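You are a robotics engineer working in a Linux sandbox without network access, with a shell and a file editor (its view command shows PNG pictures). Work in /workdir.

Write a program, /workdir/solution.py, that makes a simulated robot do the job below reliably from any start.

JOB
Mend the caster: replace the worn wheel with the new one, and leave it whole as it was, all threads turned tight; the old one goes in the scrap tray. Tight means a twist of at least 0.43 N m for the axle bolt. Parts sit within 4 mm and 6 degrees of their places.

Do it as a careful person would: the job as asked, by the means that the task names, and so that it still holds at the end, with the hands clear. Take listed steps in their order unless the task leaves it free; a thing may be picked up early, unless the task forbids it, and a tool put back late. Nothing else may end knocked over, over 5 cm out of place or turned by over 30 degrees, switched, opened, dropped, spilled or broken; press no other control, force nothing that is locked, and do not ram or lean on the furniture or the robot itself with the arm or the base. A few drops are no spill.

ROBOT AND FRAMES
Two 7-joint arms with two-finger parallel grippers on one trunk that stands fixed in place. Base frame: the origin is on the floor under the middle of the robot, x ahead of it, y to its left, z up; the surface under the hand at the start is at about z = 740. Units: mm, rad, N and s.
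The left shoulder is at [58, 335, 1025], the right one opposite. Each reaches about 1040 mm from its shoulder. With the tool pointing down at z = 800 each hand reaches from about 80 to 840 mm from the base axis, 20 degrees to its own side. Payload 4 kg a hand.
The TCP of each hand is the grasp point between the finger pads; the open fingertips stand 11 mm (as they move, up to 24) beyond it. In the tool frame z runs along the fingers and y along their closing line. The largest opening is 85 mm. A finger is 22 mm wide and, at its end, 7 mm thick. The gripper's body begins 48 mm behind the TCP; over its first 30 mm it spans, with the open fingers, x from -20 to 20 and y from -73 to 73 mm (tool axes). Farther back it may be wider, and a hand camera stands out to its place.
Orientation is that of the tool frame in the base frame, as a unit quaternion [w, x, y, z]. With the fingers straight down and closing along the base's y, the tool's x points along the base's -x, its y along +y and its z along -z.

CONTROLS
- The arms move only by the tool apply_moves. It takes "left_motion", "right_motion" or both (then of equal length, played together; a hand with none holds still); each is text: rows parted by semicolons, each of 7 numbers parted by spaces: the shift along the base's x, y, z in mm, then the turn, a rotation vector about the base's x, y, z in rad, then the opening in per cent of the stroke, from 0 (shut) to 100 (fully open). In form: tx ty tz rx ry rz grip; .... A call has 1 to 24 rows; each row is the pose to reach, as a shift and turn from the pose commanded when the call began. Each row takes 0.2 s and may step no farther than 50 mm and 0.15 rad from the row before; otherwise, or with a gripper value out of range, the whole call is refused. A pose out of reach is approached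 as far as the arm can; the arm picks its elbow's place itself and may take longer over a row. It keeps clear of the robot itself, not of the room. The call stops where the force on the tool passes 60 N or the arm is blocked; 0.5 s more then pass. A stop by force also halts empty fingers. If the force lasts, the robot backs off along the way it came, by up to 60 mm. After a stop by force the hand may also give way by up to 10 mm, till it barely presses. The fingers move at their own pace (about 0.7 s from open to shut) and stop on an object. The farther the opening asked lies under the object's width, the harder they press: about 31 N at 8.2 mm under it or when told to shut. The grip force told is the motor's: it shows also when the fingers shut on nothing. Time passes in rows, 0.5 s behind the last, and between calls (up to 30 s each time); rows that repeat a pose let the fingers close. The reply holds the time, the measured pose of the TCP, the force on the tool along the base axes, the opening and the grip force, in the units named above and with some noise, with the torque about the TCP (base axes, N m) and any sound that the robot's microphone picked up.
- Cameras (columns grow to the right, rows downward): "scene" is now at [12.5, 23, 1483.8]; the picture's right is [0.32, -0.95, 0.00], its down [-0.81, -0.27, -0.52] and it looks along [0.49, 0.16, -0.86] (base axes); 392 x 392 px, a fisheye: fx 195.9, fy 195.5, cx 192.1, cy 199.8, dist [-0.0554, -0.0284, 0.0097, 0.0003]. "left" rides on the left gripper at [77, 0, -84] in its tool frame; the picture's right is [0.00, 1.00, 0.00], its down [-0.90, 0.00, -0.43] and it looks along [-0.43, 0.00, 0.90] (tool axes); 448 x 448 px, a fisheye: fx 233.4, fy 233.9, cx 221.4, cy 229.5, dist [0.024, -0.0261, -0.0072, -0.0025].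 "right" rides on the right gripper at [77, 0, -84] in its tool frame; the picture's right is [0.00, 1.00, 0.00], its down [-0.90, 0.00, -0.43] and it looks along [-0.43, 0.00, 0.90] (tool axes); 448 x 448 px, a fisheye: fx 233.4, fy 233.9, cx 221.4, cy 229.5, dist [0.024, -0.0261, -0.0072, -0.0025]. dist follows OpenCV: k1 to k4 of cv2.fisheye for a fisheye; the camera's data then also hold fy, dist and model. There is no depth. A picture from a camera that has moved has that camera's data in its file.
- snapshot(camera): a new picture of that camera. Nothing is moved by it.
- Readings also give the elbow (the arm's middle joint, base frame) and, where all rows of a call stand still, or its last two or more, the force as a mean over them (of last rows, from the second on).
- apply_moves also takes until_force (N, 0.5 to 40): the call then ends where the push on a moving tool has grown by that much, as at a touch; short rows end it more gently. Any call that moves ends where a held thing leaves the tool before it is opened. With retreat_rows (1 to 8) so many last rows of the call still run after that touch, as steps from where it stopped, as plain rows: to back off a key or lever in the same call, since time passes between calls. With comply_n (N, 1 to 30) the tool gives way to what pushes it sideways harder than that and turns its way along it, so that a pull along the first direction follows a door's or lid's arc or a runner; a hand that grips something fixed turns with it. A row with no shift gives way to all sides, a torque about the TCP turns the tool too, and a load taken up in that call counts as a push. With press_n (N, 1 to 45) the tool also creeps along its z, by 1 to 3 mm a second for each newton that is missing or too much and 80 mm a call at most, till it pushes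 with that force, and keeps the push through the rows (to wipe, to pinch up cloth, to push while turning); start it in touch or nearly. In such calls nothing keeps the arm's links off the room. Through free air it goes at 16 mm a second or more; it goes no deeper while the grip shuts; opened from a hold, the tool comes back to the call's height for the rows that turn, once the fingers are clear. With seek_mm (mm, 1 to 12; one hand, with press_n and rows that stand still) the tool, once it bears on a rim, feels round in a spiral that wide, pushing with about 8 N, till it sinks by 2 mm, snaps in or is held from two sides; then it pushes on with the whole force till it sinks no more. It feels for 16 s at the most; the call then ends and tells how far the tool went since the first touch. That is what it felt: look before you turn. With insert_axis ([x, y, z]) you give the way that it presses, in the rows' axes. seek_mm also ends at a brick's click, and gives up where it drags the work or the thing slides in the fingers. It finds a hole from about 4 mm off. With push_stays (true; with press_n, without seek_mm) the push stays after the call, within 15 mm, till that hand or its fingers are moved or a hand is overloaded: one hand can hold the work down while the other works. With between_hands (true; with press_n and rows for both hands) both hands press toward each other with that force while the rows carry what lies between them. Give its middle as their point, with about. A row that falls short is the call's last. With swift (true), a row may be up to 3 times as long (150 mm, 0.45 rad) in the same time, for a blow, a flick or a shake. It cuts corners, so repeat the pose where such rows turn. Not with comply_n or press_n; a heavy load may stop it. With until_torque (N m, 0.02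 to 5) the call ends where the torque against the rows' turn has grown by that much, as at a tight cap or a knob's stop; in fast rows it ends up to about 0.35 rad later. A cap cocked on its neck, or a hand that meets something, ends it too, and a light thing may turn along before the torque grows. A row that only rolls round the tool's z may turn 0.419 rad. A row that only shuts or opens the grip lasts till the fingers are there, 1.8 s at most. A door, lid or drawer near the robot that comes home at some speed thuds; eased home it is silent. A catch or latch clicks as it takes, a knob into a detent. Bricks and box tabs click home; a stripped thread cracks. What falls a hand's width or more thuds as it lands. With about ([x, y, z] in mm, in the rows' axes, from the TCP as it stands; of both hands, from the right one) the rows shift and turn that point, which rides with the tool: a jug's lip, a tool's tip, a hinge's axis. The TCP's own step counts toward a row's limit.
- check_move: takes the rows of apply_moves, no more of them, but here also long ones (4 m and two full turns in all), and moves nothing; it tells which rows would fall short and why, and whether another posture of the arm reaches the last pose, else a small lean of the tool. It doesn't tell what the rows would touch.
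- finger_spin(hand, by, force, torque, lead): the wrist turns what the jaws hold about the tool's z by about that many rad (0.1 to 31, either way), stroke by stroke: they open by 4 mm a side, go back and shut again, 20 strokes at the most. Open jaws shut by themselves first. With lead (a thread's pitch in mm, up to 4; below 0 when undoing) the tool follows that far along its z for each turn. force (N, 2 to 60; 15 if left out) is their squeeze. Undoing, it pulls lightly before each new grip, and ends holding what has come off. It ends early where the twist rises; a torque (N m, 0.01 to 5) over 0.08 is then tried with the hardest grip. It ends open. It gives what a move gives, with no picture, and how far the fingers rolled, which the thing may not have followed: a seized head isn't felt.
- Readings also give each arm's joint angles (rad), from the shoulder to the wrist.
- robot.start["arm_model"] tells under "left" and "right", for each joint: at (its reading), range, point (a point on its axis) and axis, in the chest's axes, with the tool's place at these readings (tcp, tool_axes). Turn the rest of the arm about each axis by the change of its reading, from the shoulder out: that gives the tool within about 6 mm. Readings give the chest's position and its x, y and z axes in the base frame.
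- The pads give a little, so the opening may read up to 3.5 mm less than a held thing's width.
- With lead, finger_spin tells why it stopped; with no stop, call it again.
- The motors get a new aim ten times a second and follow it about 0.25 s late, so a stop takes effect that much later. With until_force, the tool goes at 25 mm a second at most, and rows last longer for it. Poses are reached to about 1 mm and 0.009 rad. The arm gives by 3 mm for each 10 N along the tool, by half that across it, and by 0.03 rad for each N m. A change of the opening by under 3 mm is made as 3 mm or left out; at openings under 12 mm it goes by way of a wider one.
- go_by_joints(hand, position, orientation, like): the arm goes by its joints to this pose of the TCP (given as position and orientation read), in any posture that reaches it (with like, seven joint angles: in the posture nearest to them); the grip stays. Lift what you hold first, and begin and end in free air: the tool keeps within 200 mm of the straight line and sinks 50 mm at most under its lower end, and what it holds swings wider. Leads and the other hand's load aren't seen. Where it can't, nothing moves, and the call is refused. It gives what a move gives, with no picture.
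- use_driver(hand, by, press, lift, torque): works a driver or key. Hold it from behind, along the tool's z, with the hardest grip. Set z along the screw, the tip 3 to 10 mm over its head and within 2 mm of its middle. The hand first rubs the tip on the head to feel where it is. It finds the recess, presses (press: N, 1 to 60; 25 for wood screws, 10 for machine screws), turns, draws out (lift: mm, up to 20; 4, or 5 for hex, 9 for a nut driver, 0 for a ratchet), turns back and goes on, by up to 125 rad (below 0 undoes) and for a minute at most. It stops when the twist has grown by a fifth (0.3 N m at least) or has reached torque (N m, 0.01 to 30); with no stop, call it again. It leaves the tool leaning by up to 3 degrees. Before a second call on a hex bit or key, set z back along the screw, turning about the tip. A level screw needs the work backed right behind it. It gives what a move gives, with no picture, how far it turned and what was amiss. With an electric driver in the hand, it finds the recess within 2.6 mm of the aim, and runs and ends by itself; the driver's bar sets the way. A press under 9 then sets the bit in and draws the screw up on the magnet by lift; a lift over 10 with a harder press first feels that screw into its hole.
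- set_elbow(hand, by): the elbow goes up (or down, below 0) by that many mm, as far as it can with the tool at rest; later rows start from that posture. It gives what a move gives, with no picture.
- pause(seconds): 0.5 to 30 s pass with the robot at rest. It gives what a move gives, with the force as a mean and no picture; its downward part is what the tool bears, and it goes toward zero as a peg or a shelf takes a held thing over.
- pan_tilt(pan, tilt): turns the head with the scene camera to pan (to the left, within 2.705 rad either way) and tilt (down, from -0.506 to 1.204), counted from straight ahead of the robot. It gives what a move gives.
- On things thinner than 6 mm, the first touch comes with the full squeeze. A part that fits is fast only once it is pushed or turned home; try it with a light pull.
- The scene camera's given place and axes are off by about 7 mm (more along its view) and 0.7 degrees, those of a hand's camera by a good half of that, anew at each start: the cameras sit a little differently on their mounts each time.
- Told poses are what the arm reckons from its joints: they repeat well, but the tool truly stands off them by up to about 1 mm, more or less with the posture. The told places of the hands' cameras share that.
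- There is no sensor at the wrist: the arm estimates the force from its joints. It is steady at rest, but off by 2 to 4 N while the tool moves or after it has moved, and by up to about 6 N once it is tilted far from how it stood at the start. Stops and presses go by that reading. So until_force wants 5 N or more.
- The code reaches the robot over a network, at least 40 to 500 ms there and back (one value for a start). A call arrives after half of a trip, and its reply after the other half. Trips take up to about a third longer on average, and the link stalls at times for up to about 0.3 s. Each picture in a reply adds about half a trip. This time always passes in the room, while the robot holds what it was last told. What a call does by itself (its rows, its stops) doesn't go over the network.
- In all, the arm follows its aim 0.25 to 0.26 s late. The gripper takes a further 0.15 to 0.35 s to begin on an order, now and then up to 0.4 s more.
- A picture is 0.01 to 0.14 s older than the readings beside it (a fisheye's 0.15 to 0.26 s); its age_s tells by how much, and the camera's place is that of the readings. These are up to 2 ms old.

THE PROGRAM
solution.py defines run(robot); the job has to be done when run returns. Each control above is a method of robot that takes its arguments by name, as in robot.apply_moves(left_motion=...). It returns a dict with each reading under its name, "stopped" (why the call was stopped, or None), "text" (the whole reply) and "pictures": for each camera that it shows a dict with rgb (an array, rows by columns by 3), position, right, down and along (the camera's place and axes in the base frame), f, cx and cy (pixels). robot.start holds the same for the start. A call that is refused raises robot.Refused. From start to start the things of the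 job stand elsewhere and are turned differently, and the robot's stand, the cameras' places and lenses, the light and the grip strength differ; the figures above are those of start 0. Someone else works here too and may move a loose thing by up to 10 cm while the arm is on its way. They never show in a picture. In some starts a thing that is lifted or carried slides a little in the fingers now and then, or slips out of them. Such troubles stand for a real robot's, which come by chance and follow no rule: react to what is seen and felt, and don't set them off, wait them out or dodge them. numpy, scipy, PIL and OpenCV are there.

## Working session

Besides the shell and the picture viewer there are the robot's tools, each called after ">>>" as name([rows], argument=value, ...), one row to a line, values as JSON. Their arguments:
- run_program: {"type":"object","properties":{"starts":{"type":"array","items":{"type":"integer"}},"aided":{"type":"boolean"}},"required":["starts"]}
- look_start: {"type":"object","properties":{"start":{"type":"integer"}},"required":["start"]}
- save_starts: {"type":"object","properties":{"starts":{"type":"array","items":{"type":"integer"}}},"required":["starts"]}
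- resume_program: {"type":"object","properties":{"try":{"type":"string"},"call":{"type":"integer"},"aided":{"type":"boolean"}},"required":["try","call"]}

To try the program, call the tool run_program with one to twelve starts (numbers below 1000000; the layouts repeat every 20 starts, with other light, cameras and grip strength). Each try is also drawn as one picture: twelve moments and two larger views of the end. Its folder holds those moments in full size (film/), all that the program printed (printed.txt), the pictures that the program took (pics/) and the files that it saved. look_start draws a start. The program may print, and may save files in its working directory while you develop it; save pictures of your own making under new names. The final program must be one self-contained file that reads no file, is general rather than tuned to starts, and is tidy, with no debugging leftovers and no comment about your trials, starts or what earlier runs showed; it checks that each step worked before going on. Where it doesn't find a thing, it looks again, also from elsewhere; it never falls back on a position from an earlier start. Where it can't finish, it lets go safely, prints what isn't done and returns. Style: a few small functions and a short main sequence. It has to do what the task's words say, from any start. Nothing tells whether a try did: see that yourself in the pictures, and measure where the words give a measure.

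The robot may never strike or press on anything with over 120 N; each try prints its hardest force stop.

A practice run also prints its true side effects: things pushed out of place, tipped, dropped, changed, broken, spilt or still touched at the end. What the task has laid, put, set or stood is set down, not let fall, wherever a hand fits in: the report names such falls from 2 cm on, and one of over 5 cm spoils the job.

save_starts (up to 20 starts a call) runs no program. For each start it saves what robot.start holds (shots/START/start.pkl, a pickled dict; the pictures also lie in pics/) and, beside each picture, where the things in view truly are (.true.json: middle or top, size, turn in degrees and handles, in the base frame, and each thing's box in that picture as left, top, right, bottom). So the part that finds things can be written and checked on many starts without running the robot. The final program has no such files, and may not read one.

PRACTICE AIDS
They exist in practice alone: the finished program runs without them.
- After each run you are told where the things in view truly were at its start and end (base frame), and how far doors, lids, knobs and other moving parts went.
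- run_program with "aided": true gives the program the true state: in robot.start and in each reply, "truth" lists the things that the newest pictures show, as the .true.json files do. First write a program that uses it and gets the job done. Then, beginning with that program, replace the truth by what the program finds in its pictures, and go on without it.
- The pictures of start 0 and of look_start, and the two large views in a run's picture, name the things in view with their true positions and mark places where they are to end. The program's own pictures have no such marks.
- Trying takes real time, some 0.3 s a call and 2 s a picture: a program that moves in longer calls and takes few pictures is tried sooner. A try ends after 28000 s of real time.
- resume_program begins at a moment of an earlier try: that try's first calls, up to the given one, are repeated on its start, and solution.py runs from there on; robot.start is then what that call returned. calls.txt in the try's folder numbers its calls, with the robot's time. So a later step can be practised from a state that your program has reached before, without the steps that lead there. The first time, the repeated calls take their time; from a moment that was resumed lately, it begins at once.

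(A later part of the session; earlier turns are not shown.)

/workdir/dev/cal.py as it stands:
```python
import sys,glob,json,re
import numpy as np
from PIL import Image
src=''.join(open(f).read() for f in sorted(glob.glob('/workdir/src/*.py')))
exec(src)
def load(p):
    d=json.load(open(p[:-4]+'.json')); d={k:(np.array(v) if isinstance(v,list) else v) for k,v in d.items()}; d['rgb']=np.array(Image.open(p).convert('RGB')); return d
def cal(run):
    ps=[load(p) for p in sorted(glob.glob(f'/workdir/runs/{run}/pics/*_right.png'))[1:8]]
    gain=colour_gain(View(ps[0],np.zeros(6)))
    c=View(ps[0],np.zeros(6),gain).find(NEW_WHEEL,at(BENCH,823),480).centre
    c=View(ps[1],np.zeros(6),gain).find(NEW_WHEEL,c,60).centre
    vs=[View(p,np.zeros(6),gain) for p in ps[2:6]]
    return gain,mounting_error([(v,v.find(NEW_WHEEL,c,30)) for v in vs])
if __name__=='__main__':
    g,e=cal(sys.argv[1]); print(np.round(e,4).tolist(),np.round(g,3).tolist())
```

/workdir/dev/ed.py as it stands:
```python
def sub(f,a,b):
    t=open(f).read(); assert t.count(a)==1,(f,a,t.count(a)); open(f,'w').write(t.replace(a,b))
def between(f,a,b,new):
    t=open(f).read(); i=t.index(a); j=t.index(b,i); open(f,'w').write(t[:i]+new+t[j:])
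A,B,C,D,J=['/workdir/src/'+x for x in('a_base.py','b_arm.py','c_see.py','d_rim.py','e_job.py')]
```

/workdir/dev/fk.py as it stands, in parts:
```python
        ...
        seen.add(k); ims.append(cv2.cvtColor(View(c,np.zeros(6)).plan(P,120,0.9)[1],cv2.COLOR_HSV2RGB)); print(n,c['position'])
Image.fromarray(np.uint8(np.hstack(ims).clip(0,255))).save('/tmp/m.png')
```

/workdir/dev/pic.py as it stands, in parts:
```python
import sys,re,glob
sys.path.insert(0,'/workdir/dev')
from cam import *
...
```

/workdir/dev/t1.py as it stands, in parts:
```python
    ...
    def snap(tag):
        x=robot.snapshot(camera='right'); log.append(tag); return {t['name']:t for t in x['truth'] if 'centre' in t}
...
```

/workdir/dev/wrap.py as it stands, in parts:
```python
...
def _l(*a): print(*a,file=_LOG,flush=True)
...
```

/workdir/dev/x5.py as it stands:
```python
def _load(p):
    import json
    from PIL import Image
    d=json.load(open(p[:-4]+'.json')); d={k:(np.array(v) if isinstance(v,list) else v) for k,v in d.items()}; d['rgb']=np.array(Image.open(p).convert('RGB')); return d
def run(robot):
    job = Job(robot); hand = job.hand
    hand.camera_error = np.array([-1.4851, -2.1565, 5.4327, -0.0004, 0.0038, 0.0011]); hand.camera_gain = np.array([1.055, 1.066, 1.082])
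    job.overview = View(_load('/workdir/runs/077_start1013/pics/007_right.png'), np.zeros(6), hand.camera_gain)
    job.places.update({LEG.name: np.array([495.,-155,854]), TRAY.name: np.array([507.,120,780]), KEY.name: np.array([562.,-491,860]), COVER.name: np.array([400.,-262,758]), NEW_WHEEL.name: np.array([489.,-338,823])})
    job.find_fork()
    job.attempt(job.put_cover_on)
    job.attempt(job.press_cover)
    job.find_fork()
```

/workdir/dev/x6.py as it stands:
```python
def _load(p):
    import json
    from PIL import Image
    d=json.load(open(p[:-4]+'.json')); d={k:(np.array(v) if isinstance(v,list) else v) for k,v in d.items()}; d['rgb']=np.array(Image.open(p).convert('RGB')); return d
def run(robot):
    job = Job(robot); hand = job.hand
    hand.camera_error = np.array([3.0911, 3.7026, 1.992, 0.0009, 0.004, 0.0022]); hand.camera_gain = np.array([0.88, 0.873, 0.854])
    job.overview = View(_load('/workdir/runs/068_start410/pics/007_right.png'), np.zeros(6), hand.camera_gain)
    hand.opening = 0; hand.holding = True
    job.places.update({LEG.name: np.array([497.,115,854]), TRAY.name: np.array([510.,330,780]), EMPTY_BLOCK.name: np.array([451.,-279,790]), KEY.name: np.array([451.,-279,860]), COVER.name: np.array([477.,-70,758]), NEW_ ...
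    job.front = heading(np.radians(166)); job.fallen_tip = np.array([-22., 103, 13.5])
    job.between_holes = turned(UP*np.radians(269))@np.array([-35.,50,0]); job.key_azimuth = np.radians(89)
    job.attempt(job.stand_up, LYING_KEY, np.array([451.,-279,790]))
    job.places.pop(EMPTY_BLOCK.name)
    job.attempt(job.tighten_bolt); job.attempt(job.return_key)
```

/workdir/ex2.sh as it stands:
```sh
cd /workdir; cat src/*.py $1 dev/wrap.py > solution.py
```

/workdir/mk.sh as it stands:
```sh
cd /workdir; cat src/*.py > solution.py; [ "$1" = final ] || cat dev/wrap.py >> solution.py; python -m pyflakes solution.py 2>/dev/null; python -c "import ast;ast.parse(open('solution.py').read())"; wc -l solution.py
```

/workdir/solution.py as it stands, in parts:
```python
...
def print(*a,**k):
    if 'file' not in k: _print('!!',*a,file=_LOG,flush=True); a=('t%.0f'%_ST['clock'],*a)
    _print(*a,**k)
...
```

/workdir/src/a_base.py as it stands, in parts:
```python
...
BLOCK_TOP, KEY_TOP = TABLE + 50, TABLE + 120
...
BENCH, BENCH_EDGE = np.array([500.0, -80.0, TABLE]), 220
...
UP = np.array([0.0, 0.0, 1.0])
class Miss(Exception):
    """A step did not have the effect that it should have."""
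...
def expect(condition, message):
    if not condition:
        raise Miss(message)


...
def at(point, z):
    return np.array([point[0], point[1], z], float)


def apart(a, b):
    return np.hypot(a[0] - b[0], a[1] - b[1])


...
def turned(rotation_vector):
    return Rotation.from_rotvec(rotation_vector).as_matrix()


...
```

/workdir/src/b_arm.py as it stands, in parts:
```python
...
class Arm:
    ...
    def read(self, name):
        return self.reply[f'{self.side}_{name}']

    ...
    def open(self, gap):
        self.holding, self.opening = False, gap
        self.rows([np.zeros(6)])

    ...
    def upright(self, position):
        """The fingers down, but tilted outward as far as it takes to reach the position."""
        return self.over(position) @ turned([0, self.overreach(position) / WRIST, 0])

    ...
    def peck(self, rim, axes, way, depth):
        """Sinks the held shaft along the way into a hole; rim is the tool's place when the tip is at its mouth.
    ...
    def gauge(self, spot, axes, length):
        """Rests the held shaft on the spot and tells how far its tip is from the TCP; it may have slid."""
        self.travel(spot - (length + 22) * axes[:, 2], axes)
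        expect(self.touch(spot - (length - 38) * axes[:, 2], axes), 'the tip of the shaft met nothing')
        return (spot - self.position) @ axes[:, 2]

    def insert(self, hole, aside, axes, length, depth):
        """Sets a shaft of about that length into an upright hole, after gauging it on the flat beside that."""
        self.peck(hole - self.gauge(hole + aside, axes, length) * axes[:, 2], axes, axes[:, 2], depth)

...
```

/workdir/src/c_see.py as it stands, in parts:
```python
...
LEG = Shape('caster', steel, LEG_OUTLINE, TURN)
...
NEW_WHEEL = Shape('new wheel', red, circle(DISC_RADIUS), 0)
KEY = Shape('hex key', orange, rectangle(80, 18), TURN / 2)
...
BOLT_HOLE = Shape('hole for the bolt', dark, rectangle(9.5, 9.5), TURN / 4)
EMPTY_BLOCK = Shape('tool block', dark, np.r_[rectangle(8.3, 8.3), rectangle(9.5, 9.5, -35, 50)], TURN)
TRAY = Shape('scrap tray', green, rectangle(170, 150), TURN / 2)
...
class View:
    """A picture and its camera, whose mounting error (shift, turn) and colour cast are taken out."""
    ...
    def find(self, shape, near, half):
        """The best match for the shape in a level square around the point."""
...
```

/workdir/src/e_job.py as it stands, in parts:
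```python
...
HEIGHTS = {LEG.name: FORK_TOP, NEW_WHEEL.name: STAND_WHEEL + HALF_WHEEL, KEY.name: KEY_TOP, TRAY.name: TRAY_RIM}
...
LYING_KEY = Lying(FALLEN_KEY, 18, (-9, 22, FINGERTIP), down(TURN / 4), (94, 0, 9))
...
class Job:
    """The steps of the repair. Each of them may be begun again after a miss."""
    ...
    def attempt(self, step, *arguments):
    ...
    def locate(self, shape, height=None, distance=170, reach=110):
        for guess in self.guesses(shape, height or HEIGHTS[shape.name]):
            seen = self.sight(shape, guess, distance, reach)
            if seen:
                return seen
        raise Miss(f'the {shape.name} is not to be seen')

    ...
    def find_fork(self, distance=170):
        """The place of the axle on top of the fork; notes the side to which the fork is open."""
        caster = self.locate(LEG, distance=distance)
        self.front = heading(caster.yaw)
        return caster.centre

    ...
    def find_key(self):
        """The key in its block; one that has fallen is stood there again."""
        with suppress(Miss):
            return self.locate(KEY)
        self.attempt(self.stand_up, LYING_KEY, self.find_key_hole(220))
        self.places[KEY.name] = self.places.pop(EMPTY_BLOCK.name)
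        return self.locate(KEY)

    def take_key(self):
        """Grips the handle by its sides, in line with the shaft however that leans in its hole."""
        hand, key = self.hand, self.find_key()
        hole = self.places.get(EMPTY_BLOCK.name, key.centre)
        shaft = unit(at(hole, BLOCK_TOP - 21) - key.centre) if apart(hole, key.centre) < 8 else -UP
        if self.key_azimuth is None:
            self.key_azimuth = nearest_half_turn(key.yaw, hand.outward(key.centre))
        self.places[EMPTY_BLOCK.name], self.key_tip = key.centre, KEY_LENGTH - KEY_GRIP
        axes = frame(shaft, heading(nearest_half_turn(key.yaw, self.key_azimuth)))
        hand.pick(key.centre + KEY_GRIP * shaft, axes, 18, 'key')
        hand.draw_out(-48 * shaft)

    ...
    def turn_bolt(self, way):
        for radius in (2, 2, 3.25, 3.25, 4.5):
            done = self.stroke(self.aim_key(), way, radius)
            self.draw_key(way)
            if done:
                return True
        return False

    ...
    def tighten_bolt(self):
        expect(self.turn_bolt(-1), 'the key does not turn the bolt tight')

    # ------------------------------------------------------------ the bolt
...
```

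```bash
cd /workdir && python - <<'E'
import sys; sys.path.insert(0,'/workdir/dev')
from ed import *
sub(J,"        self.places[KEY.name] = self.places.pop(EMPTY_BLOCK.name)\n","""        hole = self.locate(BOLT_HOLE, BLOCK_TOP, 220, 40).centre - self.between_holes
        self.places[KEY.name] = self.places[EMPTY_BLOCK.name] = hole
""")
sub(J,"if apart(hole, key.centre) < 8 else -UP","if apart(hole, key.centre) < 9 else -UP")
sub(J,"""        expect(self.turn_bolt(-1), 'the key does not turn the bolt tight')
""","""        """+'"""'+"""The key may sit askew in the hand, so it is put back and taken anew after a miss."""+'"""'+"""
        if not self.turn_bolt(-1):
            self.attempt(self.return_key)
            raise Miss('the key does not turn the bolt tight')
""")
E
grep -n "tighten\|stand_up\|slipped" runs/075_start410/log.txt | head; grep -n "slipped" -B2 -A3 runs/075_start410/log.txt | cut -c1-130 | head -12; head -3 runs/075_start410/log.txt | cut -c1-100;  grep -c . runs/075_start410/calls.txt; grep -n "see hole for\|see hex key" runs/068_start410/log.txt | head -6
```

```text
13:== tighten_bolt 765
64:!! tighten_bolt: it slipped out of the fingers
125:!! tighten_bolt: the fingers did not get hold of the key
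180:!! tighten_bolt: the fingers did not get hold of the key
238:!! tighten_bolt: the fingers did not get hold of the key
296:!! tighten_bolt: the fingers did not get hold of the key
302:    job.attempt(job.tighten_bolt); job.attempt(job.return_key)
309:<run_path>.GiveUp: tighten_bolt
62-  #58 856 r  [448.8 68.1 858.4] F[0 -1 0] tz-0.01 gap6.8 q7 0.17   
63-  #59 860 r  [403.4 79.1 877.9] F[0 -1 -1] tz0.05 gap0.0 q7 0.09 {'until_force': 10} stopped in row 14 (right hand): the held t
64:!! tighten_bolt: it slipped out of the fingers
65-  #60 861 r  [403.3 79.2 877.9] F[0 -1 -1] tz0.05 gap15.9 q7 0.09   
66-  #61 862 r  [403.7 78.9 918.4] F[-1 -2 -0] tz0.00 gap15.9 q7 0.12   
67-  #62 865 r  [373.6 -289.0 946.1] F[1 0 -0] tz-0.05 gap15.9 q7 -0.07   
  #1 751 r  [445.9 -53.3 1010.1] F[-1 -1 -0] tz-0.11 gap32.0 q7 0.13   
  #2 752 l go_by_joints [379.8 468.8 1175.2] F[0 -0 -1] tz-0.06 gap46.4 q7 0.02   
  #3 755 r go_by_joints [379.4 -469.0 1175.1] F[-1 -0 -0] tz0.00 gap32.0 q7 0.00   
556
8:    see hex key [456.1 -271.3 860.0] y89 g2.0 m0.62 s0.99
29:    see hex key [451.2 -279.4 860.0] y89 g-0.3 m0.95 s0.89
32:    see hole for the bolt [502.0 -245.2 790.0] y90 g-1.0 m0.84 s1.00
35:    see hole for the bolt [502.1 -245.5 790.0] y89 g-1.1 m0.91 s1.00
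56:    see hex key [450.9 -279.6 860.0] y89 g-0.3 m0.88 s0.91
88:    see hex key [450.9 -278.6 860.0] y89 g-0.3 m0.93 s0.93
```

```bash
cd /workdir && head -12 runs/089_start410/log.txt | cut -c1-90; python - <<'E'
t=open('/workdir/dev/x6.py').read()
t=t.replace("hand.opening = 0; hand.holding = True","job.places[BOLT_HOLE.name] = np.array([502.1,-245.5,790])").replace("turned(UP*np.radians(269))@np.array([-35.,50,0])","np.array([50.9,33.9,0])")
t=t.replace("    job.attempt(job.stand_up, LYING_KEY, np.array([451.,-279,790]))\n    job.places.pop(EMPTY_BLOCK.name)\n","")
open('/workdir/dev/x7.py','w').write(t)
E
sh ex2.sh dev/x7.py
```

```text
== stand_up 0
  #1 1309 r  [500.0 -79.3 1139.7] F[-2 0 -2] tz-0.05 gap20.0 q7 0.00   
  #2 1310 r go_by_joints [500.5 -79.6 1140.4] F[-2 1 -1] tz0.00 gap20.0 q7 0.00   
  #3 1313 r  [619.6 -240.0 790.0] F[-1 0 -2] tz0.08 gap20.0 q7 0.06   
  #4 1315 r  [620.1 -240.2 771.4] F[-0 0 -0] tz0.05 gap20.0 q7 0.06 {'until_force': 5} sto
  #5 1317 r  [620.1 -240.2 771.3] F[-0 0 -1] tz0.04 gap36.0 q7 0.06   
  #6 1318 r  [619.8 -240.0 809.9] F[-1 2 -0] tz0.08 gap36.0 q7 0.06   
  #7 1320 r  [543.6 -252.8 884.1] F[-0 1 -1] tz-0.02 gap36.0 q7 0.04   
  #9 snap er holder [550 102 799] y-103 t0; new wheel [498 114 826] y-105 t0; ead guard [4
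    see fallen key [603.9 -250.7 747.0] y279 g1.3 m0.65 s0.78
  #10 1324 r  [528.7 -261.5 883.6] F[-1 1 0] tz0.00 gap36.0 q7 0.04   
  #12 snap er holder [550 102 799] y-103 t0; new wheel [498 114 826] y-105 t0; ead guard [
```

>>> resume_program(try="runs/089_start410", call=580, aided=true)

```text
start 410: the program ran to its end; ended at 1515 s after 116 calls; force stops 0; side effects: none; picture: runs/090_start410/film.png
truly, at the start (base frame, mm): caster holder middle [550.0, 102.0, 799.0], turned -104.0 degrees; new wheel middle [592.0, -98.0, 809.0], turned -125.0 degrees; thread guard middle [497.0, 115.0, 834.0], turned -104.0 degrees; bolt cover middle [497.0, 115.0, 863.0], turned -104.0 degrees; worn wheel middle [497.0, 115.0, 826.0], turned -104.0 degrees; scrap tray top [510.0, 330.0, 744.0], turned -90.0 degrees; scrap tray middle [510.0, 330.0, 760.0], turned -90.0 degrees; hex key middle [451.0, -280.0, 804.0], turned -92.0 degrees; leaflet middle [810.0, 225.0, 873.0], turned -84.0 degrees; tool block middle [471.0, -270.0, 765.0], turned -92.0 degrees; wheel stand middle [592.0, -98.0, 770.0], turned -125.0 degrees
truly, at the end (base frame, mm): caster holder middle [550.0, 102.0, 799.0], turned -103.0 degrees; new wheel middle [498.0, 114.0, 826.0], turned -105.0 degrees; thread guard middle [497.0, 114.0, 834.0], turned -91.0 degrees; axle bolt middle [496.0, 114.0, 827.0], turned 98.0 degrees; bolt cover middle [477.0, -70.0, 749.0], turned -152.0 degrees; worn wheel middle [504.0, 316.0, 758.0], turned -75.0 degrees; scrap tray top [510.0, 330.0, 744.0], turned -90.0 degrees; hex key middle [452.0, -279.0, 804.0], turned 89.0 degrees; tool block middle [471.0, -271.0, 765.0], turned -91.0 degrees; wheel stand middle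 [592.0, -97.0, 770.0], turned -125.0 degrees
t1515 end
```

```bash
cd /workdir && sh mk.sh final && awk 'length>120' solution.py && python - <<'E'
import ast,re,collections
t=open('/workdir/solution.py').read(); tree=ast.parse(t)
c=collections.Counter(re.findall(r'[A-Za-z_]\w*',t))
names=[n.name for n in ast.walk(tree) if isinstance(n,(ast.FunctionDef,ast.ClassDef))]
names+=[x.id for n in tree.body if isinstance(n,ast.Assign) for tg in n.targets for x in ast.walk(tg) if isinstance(x,ast.Name)]
names+=[a.asname or a.name for n in tree.body if isinstance(n,(ast.Import,ast.ImportFrom)) for a in n.names]
print('unused:',[n for n in names if c[n]<2])
for f in ast.walk(tree):
    if isinstance(f,ast.FunctionDef):
        st={x.id for x in ast.walk(f) if isinstance(x,ast.Name) and isinstance(x.ctx,ast.Store)}|{a.arg for a in f.args.args}
        ld={x.id for x in ast.walk(f) if isinstance(x,ast.Name) and isinstance(x.ctx,ast.Load)}
        if st-ld-{'_','self'}: print(f.name,st-ld)
        if f.end_lineno-f.lineno>24: print('long',f.name,f.end_lineno-f.lineno)
E
grep -n "open(\|truth\|pickle" solution.py | grep -v "hand.open\|arm.open\|self.open\|def open"; mkdir -p old/src_091 && cp src/*.py old/src_091/ && cp solution.py old/solution_091.py; sed -n '/def turn_cover_over/,/def press_cover/p' solution.py
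```

```text
1158 solution.py
unused: []
    def turn_cover_over(self, quarters):
        """Rocks the held cover over on the bench, a quarter turn with each new grip, where the hand has most room."""
        def pose(place, tilt, height):
            axes = down(hand.outward(place[0]) + place[1]) @ turned([0, tilt, 0])
            return place[0] + UP * height - 12 * axes[:, 2], axes

        hand, (points, room), tilts = self.hand, self.room(COVER), np.linspace(-0.55, 0.95, 12)
        best = min(product(points[room > 60][::97], np.linspace(-1.5, 1.5, 5)), key=lambda place: (
            self.effort(pose(place, tilt, 18) for tilt in tilts[[0, -1]]) + apart(place[0], BENCH) / 1000))
        self.places[COVER.name] = best[0]
        hand.travel(*pose(best, 0, 40))
        for start in [4, 0][:quarters]:
            expect(hand.touch(*pose(best, tilts[start], 5), step=2), 'the cover did not meet the bench')
            hand.open(34)
            hand.move(*(pose(best, tilt, 18) for tilt in tilts[start:]))
            hand.grasp(25, 'cover')
            hand.move(*(pose(best, tilt, 28) for tilt in tilts[::-1]))
        hand.touch(*pose(best, tilts[0], 5), step=2)
        hand.release()
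        hand.move(pose(best, 0, 150))

    def take_cover(self):
        """Grips the cover on the bench. One that lies on its side or upside down is turned over and left there."""
        self.lay_cover_down()
        hand, centre = self.hand, self.locate(COVER._replace(least_share=0), TABLE + 18, 220).centre
        view = hand.look(centre, 170)
        flat, lying = (view.find(shape, centre, 10) for shape in (COVER, COVER_ON_SIDE))
        expect(max(flat.share, lying.share) > 0.6, 'it is not clear how the cover lies')
        if lying.share > flat.share:
            grip, quarters, azimuths = lying.centre + UP * 8, 1, (lying.yaw, lying.yaw + np.pi)
        else:
            grip, quarters = flat.centre + UP * 8, 2 * view.hollow(flat.centre)
            azimuths = hand.outward(grip) + np.linspace(-2.5, 2.5, 11)
        ways = sorted(azimuths, key=lambda a: self.effort([(grip, down(a))]) + abs(wrap(a - hand.outward(grip))) / 2)
        hand.pick(grip, down(ways[self.misses % len(ways)]), 25, 'cover')
        if quarters:
            self.turn_cover_over(quarters)

    def put_cover_on(self):
        hand = self.hand
        for _ in range(3):
            if not hand.holding:
                self.attempt(self.take_cover)
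        expect(hand.holding, 'the cover does not come to stand')
        axle = self.find_fork()
        hand.travel(at(axle, COVER_TOP + 32), hand.over(axle))
        hand.settle(at(axle, COVER_TOP + 32), hand.over(axle))
        hand.touch(at(axle, COVER_TOP + 6), hand.over(axle))
        if hand.position[2] > COVER_TOP + 12:
            hand.rows([np.zeros(6)] * 3, press_n=8, seek_mm=2)
        hand.release()
        self.places[COVER.name] = axle

    def press_cover(self):
```

>>> run_program(starts=[4000,4001,4002,4003,4004,4005,4006,4007,4008,4009])

```text
start 4000: the program ran to its end; ended at 912 s after 487 calls; force stops 0; side effects: none; picture: runs/091_start4000/film.png
truly, at the start (base frame, mm): caster holder middle [491.0, 82.0, 799.0], turned -90.0 degrees; new wheel middle [459.0, -175.0, 809.0], turned -93.0 degrees; thread guard middle [436.0, 83.0, 834.0], turned -90.0 degrees; bolt cover middle [436.0, 83.0, 863.0], turned -90.0 degrees; worn wheel middle [436.0, 83.0, 826.0], turned -90.0 degrees; scrap tray top [460.0, 330.0, 744.0], turned -90.0 degrees; scrap tray middle [460.0, 330.0, 760.0], turned -90.0 degrees; wheel stand middle [459.0, -175.0, 770.0], turned -93.0 degrees; hex key middle [517.0, -359.0, 804.0], turned -65.0 degrees; leaflet middle [759.0, 26.0, 873.0], turned -98.0 degrees
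truly, at the end (base frame, mm): caster holder middle [491.0, 82.0, 799.0], turned -90.0 degrees; new wheel middle [437.0, 83.0, 826.0], turned -48.0 degrees; thread guard middle [438.0, 84.0, 834.0], turned -66.0 degrees; axle bolt middle [429.0, 74.0, 858.0], turned 134.0 degrees; bolt cover middle [564.0, -80.0, 749.0], turned -124.0 degrees; worn wheel middle [455.0, 313.0, 758.0], turned -56.0 degrees; scrap tray top [460.0, 330.0, 744.0], turned -90.0 degrees; scrap tray middle [460.0, 330.0, 760.0], turned -90.0 degrees; wheel stand middle [459.0, -175.0, 770.0], turned -93.0 degrees; leaflet middle [759.0, 26.0, 873.0], turned -98.0 degrees
put_bolt_in: it does not go into its hole
run_bolt_down: the fingers did not get hold of the bolt
run_bolt_down: the fingers did not get hold of the bolt
run_bolt_down: the fingers did not get hold of the bolt
run_bolt_down: the fingers did not get hold of the bolt
run_bolt_down: the fingers did not get hold of the bolt
Not done: run bolt down, tighten bolt, return key, put cover on, press cover, clear away

start 4001: the program ran to its end; ended at 836 s after 321 calls; force stops 0; side effects: none; picture: runs/091_start4001/film.png
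truly, at the start (base frame, mm): caster holder middle [416.0, 11.0, 799.0], turned -92.0 degrees; new wheel middle [485.0, -185.0, 809.0], turned -89.0 degrees; thread guard middle [361.0, 13.0, 834.0], turned -92.0 degrees; bolt cover middle [361.0, 13.0, 863.0], turned -92.0 degrees; worn wheel middle [361.0, 13.0, 826.0], turned -92.0 degrees; scrap tray top [460.0, 280.0, 744.0], turned -90.0 degrees; hex key middle [474.0, -333.0, 804.0], turned -114.0 degrees; wheel stand middle [485.0, -185.0, 770.0], turned -89.0 degrees; tool block middle [496.0, -332.0, 765.0], turned -114.0 degrees; scrap tray middle [460.0, 280.0, 760.0], turned -90.0 degrees; leaflet middle [719.0, -10.0, 873.0], turned -73.0 degrees
truly, at the end (base frame, mm): caster holder middle [418.0, 13.0, 799.0], turned -93.0 degrees; new wheel middle [362.0, 15.0, 826.0], turned -64.0 degrees; thread guard middle [362.0, 16.0, 834.0], turned -75.0 degrees; bolt cover middle [363.0, 16.0, 863.0], turned -94.0 degrees; worn wheel middle [454.0, 267.0, 758.0], turned -52.0 degrees; scrap tray top [460.0, 280.0, 744.0], turned -90.0 degrees; hex key middle [474.0, -335.0, 804.0], turned -114.0 degrees; tool block middle [496.0, -332.0, 765.0], turned -114.0 degrees

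start 4002: the program ran to its end; ended at 1088 s after 492 calls; force stops 0; side effects: none; picture: runs/091_start4002/film.png
truly, at the start (base frame, mm): caster holder middle [478.0, -44.0, 799.0], turned -78.0 degrees; new wheel middle [470.0, -224.0, 809.0], turned -114.0 degrees; thread guard middle [424.0, -55.0, 834.0], turned -78.0 degrees; bolt cover middle [424.0, -55.0, 863.0], turned -78.0 degrees; worn wheel middle [424.0, -55.0, 826.0], turned -78.0 degrees; scrap tray top [510.0, 230.0, 744.0], turned -90.0 degrees; scrap tray middle [510.0, 230.0, 760.0], turned -90.0 degrees; wheel stand middle [470.0, -224.0, 770.0], turned -114.0 degrees; hex key middle [603.0, -390.0, 804.0], turned -87.0 degrees; leaflet middle [731.0, 1.0, 873.0], turned -91.0 degrees; tool block middle [623.0, -379.0, 765.0], turned -87.0 degrees
truly, at the end (base frame, mm): caster holder middle [478.0, -44.0, 799.0], turned -78.0 degrees; new wheel middle [426.0, -55.0, 826.0], turned -89.0 degrees; thread guard middle [427.0, -55.0, 834.0], turned -55.0 degrees; axle bolt middle [409.0, -57.0, 857.0], turned -45.0 degrees; bolt cover middle [433.0, -392.0, 749.0], turned -125.0 degrees; worn wheel middle [501.0, 215.0, 758.0], turned -38.0 degrees; scrap tray top [510.0, 230.0, 744.0], turned -90.0 degrees; leaflet middle [731.0, 1.0, 873.0], turned -91.0 degrees; wheel stand middle [470.0, -224.0, 770.0], turned -114.0 degrees
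put_bolt_in: it does not go into its hole
stand_up: the fallen bolt is not to be seen
stand_up: the fallen bolt is not to be seen
stand_up: the fallen bolt is not to be seen
stand_up: the fallen bolt is not to be seen
stand_up: the fallen bolt is not to be seen
Not done: run bolt down, tighten bolt, return key, put cover on, press cover, clear away

start 4003: the program ran to its end; ended at 995 s after 376 calls; force stops 0; side effects: none; picture: runs/091_start4003/film.png
truly, at the start (base frame, mm): caster holder middle [606.0, 6.0, 799.0], turned -117.0 degrees; new wheel middle [528.0, -197.0, 809.0], turned -68.0 degrees; thread guard middle [557.0, 31.0, 834.0], turned -117.0 degrees; bolt cover middle [557.0, 31.0, 863.0], turned -117.0 degrees; worn wheel middle [557.0, 31.0, 826.0], turned -117.0 degrees; scrap tray top [560.0, 280.0, 744.0], turned -90.0 degrees; wheel stand middle [528.0, -197.0, 770.0], turned -68.0 degrees; scrap tray middle [560.0, 280.0, 760.0], turned -90.0 degrees; hex key middle [644.0, -408.0, 804.0], turned -86.0 degrees
truly, at the end (base frame, mm): caster holder middle [606.0, 5.0, 799.0], turned -117.0 degrees; new wheel middle [557.0, 31.0, 826.0], turned -34.0 degrees; thread guard middle [556.0, 31.0, 834.0], turned -91.0 degrees; bolt cover middle [556.0, 30.0, 863.0], turned -118.0 degrees; worn wheel middle [554.0, 266.0, 758.0], turned -77.0 degrees; scrap tray top [560.0, 280.0, 744.0], turned -90.0 degrees; hex key middle [645.0, -408.0, 804.0], turned -85.0 degrees

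start 4004: the program ran to its end; ended at 867 s after 390 calls; force stops 0; side effects: none; picture: runs/091_start4004/film.png
truly, at the start (base frame, mm): caster holder middle [470.0, 69.0, 799.0], turned -64.0 degrees; new wheel middle [300.0, -121.0, 809.0], turned -105.0 degrees; thread guard middle [421.0, 45.0, 834.0], turned -64.0 degrees; bolt cover middle [421.0, 45.0, 863.0], turned -64.0 degrees; worn wheel middle [421.0, 45.0, 826.0], turned -64.0 degrees; scrap tray top [410.0, 280.0, 744.0], turned -90.0 degrees; hex key middle [437.0, -368.0, 804.0], turned -110.0 degrees; scrap tray middle [410.0, 280.0, 760.0], turned -90.0 degrees; wheel stand middle [300.0, -121.0, 770.0], turned -105.0 degrees; tool block middle [459.0, -366.0, 765.0], turned -110.0 degrees; leaflet middle [730.0, 14.0, 873.0], turned -85.0 degrees
truly, at the end (base frame, mm): caster holder middle [470.0, 69.0, 799.0], turned -64.0 degrees; new wheel middle [420.0, 45.0, 826.0], turned -76.0 degrees; thread guard middle [420.0, 45.0, 834.0], turned -18.0 degrees; bolt cover middle [421.0, 45.0, 863.0], turned -63.0 degrees; worn wheel middle [403.0, 278.0, 758.0], turned -28.0 degrees; scrap tray top [411.0, 280.0, 744.0], turned -90.0 degrees; hex key middle [437.0, -367.0, 804.0], turned -109.0 degrees; tool block middle [459.0, -365.0, 765.0], turned -110.0 degrees
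fit_new_wheel: the arm finds no way to a pose

start 4005: the program ran to its end; ended at 937 s after 360 calls; force stops 0; side effects: none; picture: runs/091_start4005/film.png
truly, at the start (base frame, mm): caster holder middle [615.0, -107.0, 799.0], turned -89.0 degrees; new wheel middle [512.0, -294.0, 809.0], turned -99.0 degrees; thread guard middle [560.0, -108.0, 834.0], turned -89.0 degrees; bolt cover middle [560.0, -108.0, 863.0], turned -89.0 degrees; worn wheel middle [560.0, -108.0, 826.0], turned -89.0 degrees; scrap tray top [560.0, 180.0, 744.0], turned -90.0 degrees; hex key middle [637.0, -452.0, 804.0], turned -93.0 degrees; wheel stand middle [512.0, -294.0, 770.0], turned -99.0 degrees; scrap tray middle [560.0, 180.0, 760.0], turned -90.0 degrees; tool block middle [658.0, -443.0, 765.0], turned -93.0 degrees
truly, at the end (base frame, mm): caster holder middle [615.0, -107.0, 799.0], turned -89.0 degrees; new wheel middle [561.0, -108.0, 826.0], turned -74.0 degrees; thread guard middle [560.0, -108.0, 834.0], turned -65.0 degrees; bolt cover middle [560.0, -108.0, 863.0], turned -88.0 degrees; worn wheel middle [552.0, 172.0, 758.0], turned -49.0 degrees; scrap tray top [560.0, 180.0, 744.0], turned -90.0 degrees; hex key middle [638.0, -453.0, 804.0], turned -93.0 degrees

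start 4006: the program ran to its end; ended at 560 s after 269 calls; force stops 0; side effects: none; picture: runs/091_start4006/film.png
truly, at the start (base frame, mm): caster holder middle [527.0, -31.0, 799.0], turned -119.0 degrees; new wheel middle [495.0, -239.0, 809.0], turned -75.0 degrees; thread guard middle [479.0, -5.0, 834.0], turned -119.0 degrees; bolt cover middle [479.0, -5.0, 863.0], turned -119.0 degrees; worn wheel middle [479.0, -5.0, 826.0], turned -119.0 degrees; scrap tray top [560.0, 230.0, 744.0], turned -90.0 degrees; scrap tray middle [560.0, 230.0, 760.0], turned -90.0 degrees; wheel stand middle [495.0, -239.0, 770.0], turned -75.0 degrees; hex key middle [550.0, -430.0, 804.0], turned -113.0 degrees; leaflet middle [819.0, -24.0, 873.0], turned -86.0 degrees; tool block middle [573.0, -428.0, 765.0], turned -113.0 degrees
truly, at the end (base frame, mm): caster holder middle [527.0, -31.0, 799.0], turned -118.0 degrees; new wheel middle [455.0, -228.0, 784.0], turned -83.0 degrees; thread guard middle [449.0, -226.0, 789.0], turned -117.0 degrees; bolt cover middle [645.0, -216.0, 749.0], turned -146.0 degrees; worn wheel middle [552.0, 218.0, 758.0], turned -89.0 degrees; scrap tray top [560.0, 230.0, 744.0], turned -90.0 degrees
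fit_new_wheel: it slipped out of the fingers
fit_new_wheel: the thread guard is not to be seen
fit_new_wheel: the thread guard is not to be seen
fit_new_wheel: the thread guard is not to be seen
fit_new_wheel: the thread guard is not to be seen
Not done: fit new wheel, centre new wheel, put bolt in, run bolt down, tighten bolt, return key, put cover on, press cover, clear away

start 4007: the program ran to its end; ended at 830 s after 348 calls; force stops 0; side effects: none; picture: runs/091_start4007/film.png
truly, at the start (base frame, mm): caster holder middle [596.0, 11.0, 799.0], turned -119.0 degrees; new wheel middle [625.0, -210.0, 809.0], turned -113.0 degrees; thread guard middle [548.0, 38.0, 834.0], turned -119.0 degrees; bolt cover middle [548.0, 38.0, 863.0], turned -119.0 degrees; worn wheel middle [548.0, 38.0, 826.0], turned -119.0 degrees; scrap tray top [560.0, 280.0, 744.0], turned -90.0 degrees; wheel stand middle [625.0, -210.0, 770.0], turned -113.0 degrees; scrap tray middle [560.0, 280.0, 760.0], turned -90.0 degrees; hex key middle [709.0, -407.0, 804.0], turned -52.0 degrees
truly, at the end (base frame, mm): caster holder middle [596.0, 11.0, 799.0], turned -118.0 degrees; new wheel middle [547.0, 38.0, 826.0], turned -89.0 degrees; thread guard middle [547.0, 38.0, 834.0], turned -105.0 degrees; bolt cover middle [547.0, 37.0, 863.0], turned -119.0 degrees; worn wheel middle [554.0, 267.0, 758.0], turned -79.0 degrees; scrap tray top [560.0, 280.0, 744.0], turned -90.0 degrees

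start 4008: the program ran to its end; ended at 929 s after 341 calls; force stops 0; side effects: none; picture: runs/091_start4008/film.png
truly, at the start (base frame, mm): caster holder middle [511.0, 5.0, 799.0], turned -87.0 degrees; new wheel middle [625.0, -202.0, 809.0], turned -97.0 degrees; thread guard middle [456.0, 2.0, 834.0], turned -87.0 degrees; bolt cover middle [456.0, 2.0, 863.0], turned -87.0 degrees; worn wheel middle [456.0, 2.0, 826.0], turned -87.0 degrees; scrap tray top [560.0, 280.0, 744.0], turned -90.0 degrees; wheel stand middle [625.0, -202.0, 770.0], turned -97.0 degrees; hex key middle [698.0, -346.0, 804.0], turned -100.0 degrees; scrap tray middle [560.0, 280.0, 760.0], turned -90.0 degrees
truly, at the end (base frame, mm): caster holder middle [511.0, 5.0, 799.0], turned -87.0 degrees; new wheel middle [457.0, 2.0, 826.0], turned -87.0 degrees; thread guard middle [456.0, 2.0, 834.0], turned -82.0 degrees; bolt cover middle [456.0, 2.0, 863.0], turned -85.0 degrees; worn wheel middle [552.0, 270.0, 758.0], turned -52.0 degrees; scrap tray top [560.0, 280.0, 744.0], turned -90.0 degrees

start 4009: the program ran to its end; ended at 827 s after 336 calls; force stops 0; side effects: none; picture: runs/091_start4009/film.png
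truly, at the start (base frame, mm): caster holder middle [523.0, -7.0, 799.0], turned -97.0 degrees; new wheel middle [557.0, -176.0, 809.0], turned -90.0 degrees; thread guard middle [468.0, 0.0, 834.0], turned -97.0 degrees; bolt cover middle [468.0, 0.0, 863.0], turned -97.0 degrees; worn wheel middle [468.0, 0.0, 826.0], turned -97.0 degrees; scrap tray top [460.0, 230.0, 744.0], turned -90.0 degrees; wheel stand middle [557.0, -176.0, 770.0], turned -90.0 degrees; hex key middle [480.0, -422.0, 804.0], turned -125.0 degrees; tool block middle [502.0, -425.0, 765.0], turned -125.0 degrees; leaflet middle [788.0, -119.0, 873.0], turned -90.0 degrees; scrap tray middle [460.0, 230.0, 760.0], turned -90.0 degrees
truly, at the end (base frame, mm): caster holder middle [522.0, -8.0, 799.0], turned -97.0 degrees; new wheel middle [467.0, -1.0, 826.0], turned -55.0 degrees; thread guard middle [466.0, -1.0, 834.0], turned -70.0 degrees; bolt cover middle [467.0, -2.0, 863.0], turned -69.0 degrees; worn wheel middle [454.0, 222.0, 758.0], turned -58.0 degrees; scrap tray top [461.0, 231.0, 744.0], turned -90.0 degrees; hex key middle [480.0, -422.0, 804.0], turned -124.0 degrees; tool block middle [503.0, -425.0, 765.0], turned -125.0 degrees
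```

```bash
cd /workdir; for r in 4000 4002; do echo == $r; grep -n snapshot runs/091_start$r/calls.txt | awk '{printf "%s@%d ", $1, $2}' | sed 's/[0-9]*://g' | fold -w 200; echo; done
```

```text
== 4000
5@21 8@26 11@31 14@34 17@41 20@44 23@51 26@55 29@59 32@61 35@64 38@68 41@71 55@93 58@98 61@102 64@106 72@124 88@154 98@175 101@179 116@314 127@332 130@337 133@343 136@347 147@379 155@393 171@417 174@4
19 184@448 187@452 190@456 211@505 214@508 225@526 228@529 231@533 239@548 347@707 427@825 439@842 451@859 465@878 477@895 
== 4002
5@21 8@27 11@33 14@37 17@45 20@49 23@56 26@62 29@66 32@70 35@74 38@79 41@83 53@106 61@126 75@160 85@184 88@190 105@331 116@353 119@359 122@363 125@369 128@373 139@406 147@422 171@464 174@468 184@500 1
87@505 190@510 212@563 215@567 227@587 230@591 233@596 241@613 351@803 387@869 393@881 396@888 399@894 402@901 405@909 409@918 412@923 415@930 418@937 421@945 424@951 428@958 431@963 434@970 437@976 4
40@985 443@991 446@997 449@1004 452@1010 455@1013 458@1018 461@1025 464@1032 467@1036 470@1040 473@1047 476@1052 480@1059 483@1065 486@1072 489@1079 492@1087 
```

View /workdir/runs/091_start4000/film.png

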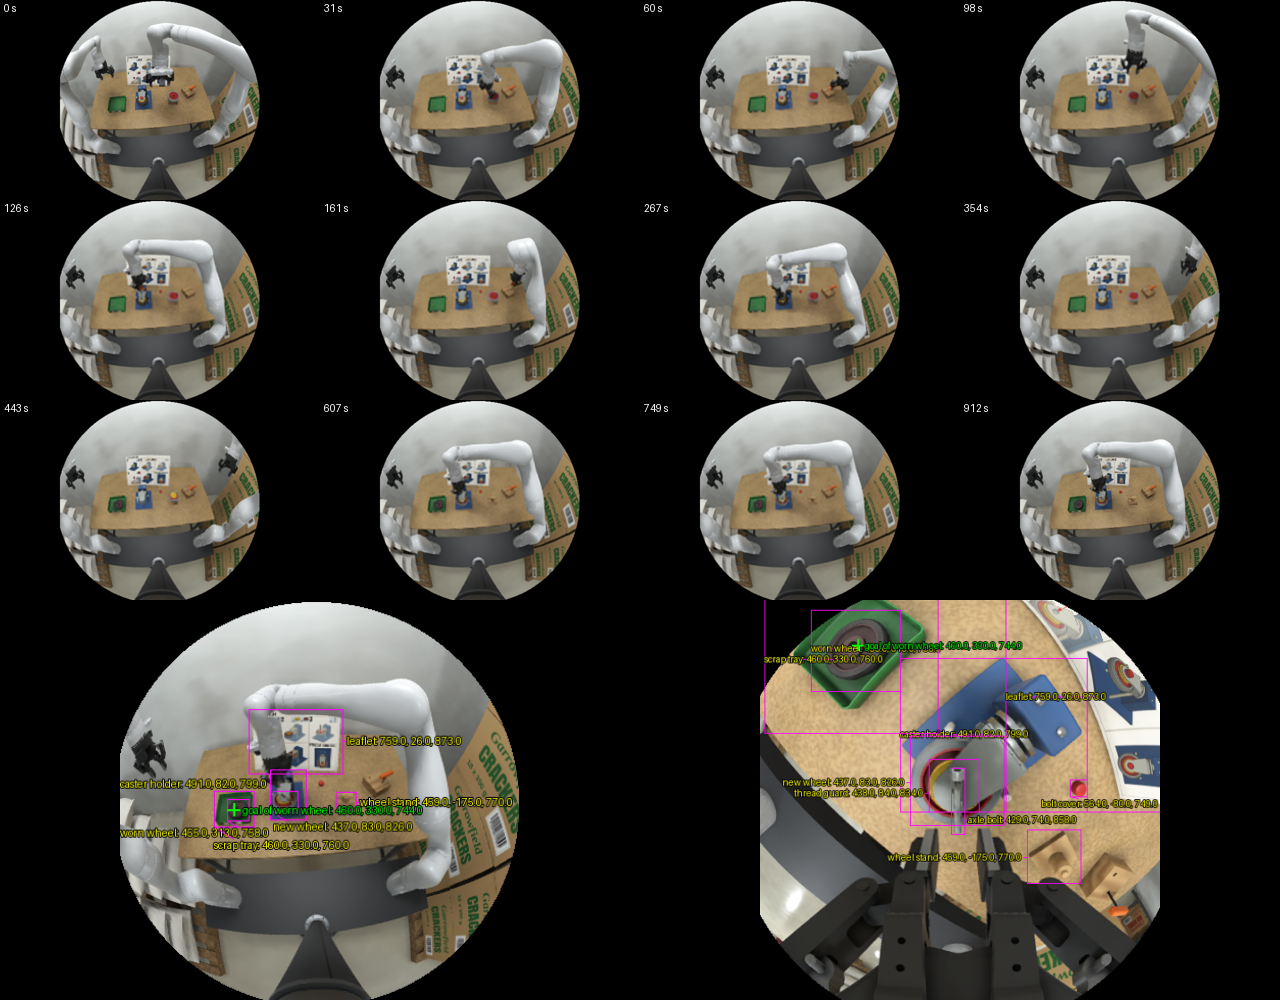

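```bash
cd /workdir && cat > dev/snap.py <<'E'
import sys,glob,re
import numpy as np
from PIL import Image
# snap.py x0 y0 x1 y1 scale run:call ...
x0,y0,x1,y1,s=map(float,sys.argv[1:6]); ims=[]
for a in sys.argv[6:]:
    run,n=a.split(':'); calls=[l.split()[0] for l in open(f'/workdir/runs/{run}/calls.txt') if 'snapshot' in l]
    ps=sorted(p for p in glob.glob(f'/workdir/runs/{run}/pics/*_right.png') if '/000_' not in p)
    im=Image.open(ps[calls.index(n)-len(calls)]).convert('RGB').crop((x0,y0,x1,y1)); ims.append(np.array(im.resize((int(im.width*s),int(im.height*s)),Image.LANCZOS)))
w=min(len(ims),3)
while len(ims)%w: ims.append(0*ims[0])
Image.fromarray(np.vstack([np.hstack(ims[i:i+w]) for i in range(0,len(ims),w)])).save('/tmp/m.png')
E
python dev/snap.py 120 70 330 340 1.8 091_start4000:231 091_start4000:239 091_start4000:347 091_start4002:233 091_start4002:241 091_start4002:351; sed -n '232,256p' runs/091_start4000/calls.txt | tr '\n' ';'
```

```text
232 535.1 s apply_moves;233 536.8 s apply_moves;234 539.2 s apply_moves;235 540.7 s apply_moves;236 543.7 s apply_moves;237 547.0 s apply_moves;238 548.2 s pause;239 548.4 s snapshot;240 550.2 s apply_moves;241 552.1 s apply_moves;242 553.0 s apply_moves;243 555.6 s apply_moves;244 557.1 s apply_moves;245 558.6 s apply_moves;246 560.1 s apply_moves;247 561.6 s apply_moves;248 563.0 s apply_moves;249 564.5 s apply_moves;250 566.0 s apply_moves;251 567.4 s apply_moves;252 569.1 s apply_moves;253 570.6 s apply_moves;254 572.0 s apply_moves;255 573.5 s apply_moves;256 575.0 s apply_moves;
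```

View /tmp/m.png

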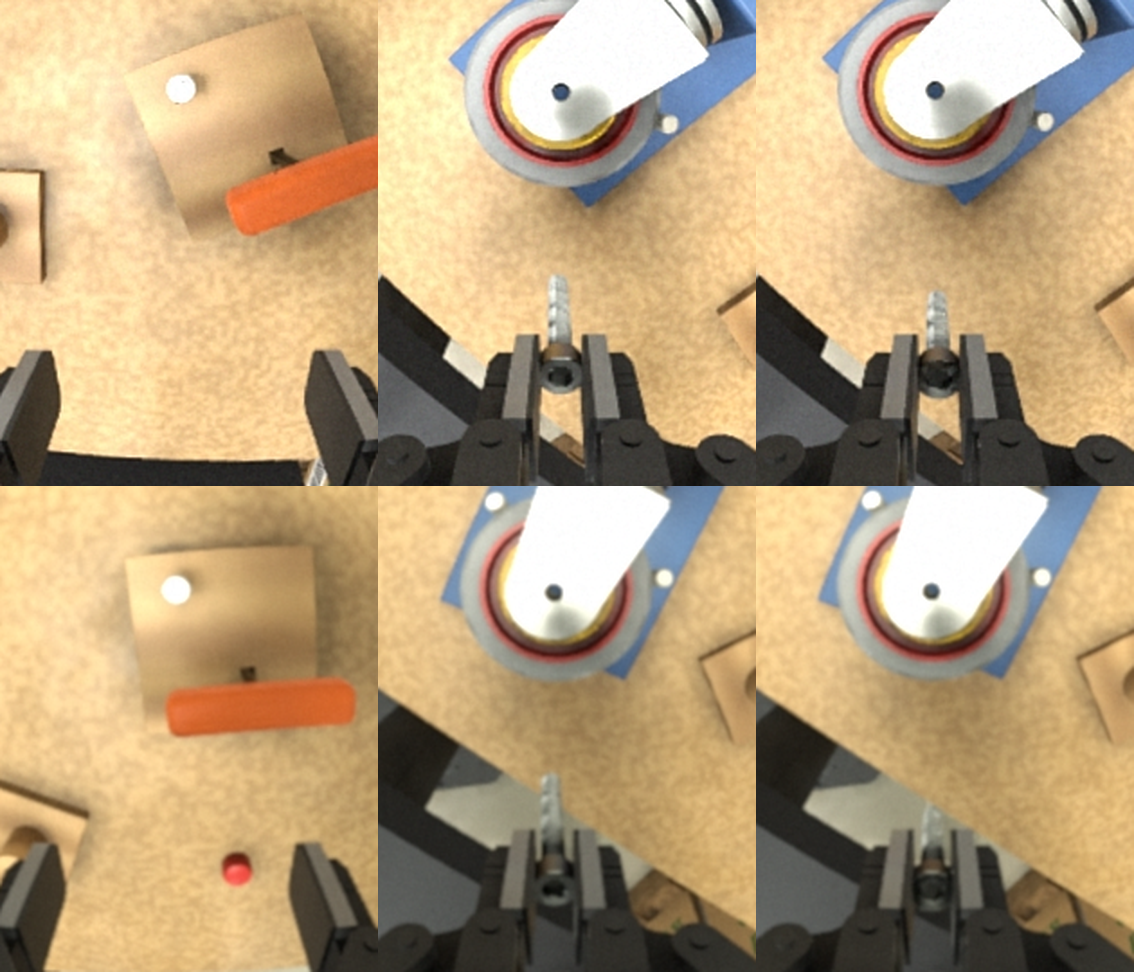

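```bash
cd /workdir && cat > dev/mkx.py <<'E'
import sys; sys.path.insert(0,'/workdir/dev')
from cal import *
run,out,body=sys.argv[1],sys.argv[2],open(sys.argv[3]).read()
g,e=cal(run); p=sorted(glob.glob(f'/workdir/runs/{run}/pics/*_right.png'))[1]
v=View(load(p),e,g); pl={s.name:v.find(s,at(BENCH,HEIGHTS[s.name]),480).centre.round(1).tolist() for s in (LEG,NEW_WHEEL,KEY,TRAY)}
l=open('/workdir/dev/x5.py').read(); l=l[:l.index('def run')]
open(out,'w').write(l+f'''def run(robot):
    job = Job(robot); hand = job.hand
    hand.camera_error = np.array({np.round(e,5).tolist()}); hand.camera_gain = np.array({np.round(g,3).tolist()})
    job.overview = View(_load({p!r}), np.zeros(6), hand.camera_gain)
    job.places.update({{k: np.array(v) for k, v in {pl}.items()}})
'''+body)
E
cat > /tmp/b.py <<'E'
    hand.opening = 0; hand.holding = True
    def tell(tag):
        r = robot.snapshot(camera='right')
        for t in r.get('truth', []):
            if t['name'] == 'axle bolt': _l('      ', tag, 'bolt in tool', np.round((np.array(t['centre']) - hand.position) @ hand.axes, 1), 'tilt', t['tilt'], 'yaw', t['yaw'])
    axle = job.find_fork(200); tell('start')
    axes = hand.upright(axle + UP * 100)
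    length = hand.gauge(axle - 12 * job.front, axes, 77); tell('gauged %.1f' % length)
    rows = hand.rows; n = [0]
    def counted(*a, **k):
        s = rows(*a, **k); n[0] += 1
        if n[0] < 6 or n[0] % 6 == 0: tell('call %d' % n[0])
        expect(n[0] < 30, 'enough')
        return s
    hand.rows = counted
    hand.peck(axle - length * axes[:, 2], axes, axes[:, 2], 50)
E
python dev/mkx.py 091_start4000 dev/x8.py /tmp/b.py && sh ex2.sh dev/x8.py
```

```text
(no output)
```

>>> resume_program(try="runs/091_start4000", call=239, aided=true)

```text
start 4000: the program ran to its end; ended at 574 s after 23 calls; force stops 0; side effects: none; picture: runs/092_start4000/film.png
truly, at the start (base frame, mm): caster holder middle [491.0, 82.0, 799.0], turned -90.0 degrees; new wheel middle [459.0, -175.0, 809.0], turned -93.0 degrees; thread guard middle [436.0, 83.0, 834.0], turned -90.0 degrees; bolt cover middle [436.0, 83.0, 863.0], turned -90.0 degrees; worn wheel middle [436.0, 83.0, 826.0], turned -90.0 degrees; scrap tray top [460.0, 330.0, 744.0], turned -90.0 degrees; scrap tray middle [460.0, 330.0, 760.0], turned -90.0 degrees; wheel stand middle [459.0, -175.0, 770.0], turned -93.0 degrees; hex key middle [517.0, -359.0, 804.0], turned -65.0 degrees; leaflet middle [759.0, 26.0, 873.0], turned -98.0 degrees
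truly, at the end (base frame, mm): caster holder middle [491.0, 82.0, 799.0], turned -90.0 degrees; new wheel middle [437.0, 83.0, 826.0], turned -48.0 degrees; thread guard middle [436.0, 83.0, 834.0], turned -67.0 degrees; axle bolt middle [436.0, 83.0, 832.0], turned 130.0 degrees; bolt cover middle [564.0, -80.0, 749.0], turned -124.0 degrees; worn wheel middle [455.0, 313.0, 758.0], turned -56.0 degrees; scrap tray top [460.0, 330.0, 744.0], turned -90.0 degrees; scrap tray middle [460.0, 330.0, 760.0], turned -90.0 degrees; wheel stand middle [459.0, -175.0, 770.0], turned -93.0 degrees; leaflet middle [759.0, 26.0, 873.0], turned -98.0 degrees
t574 end
```

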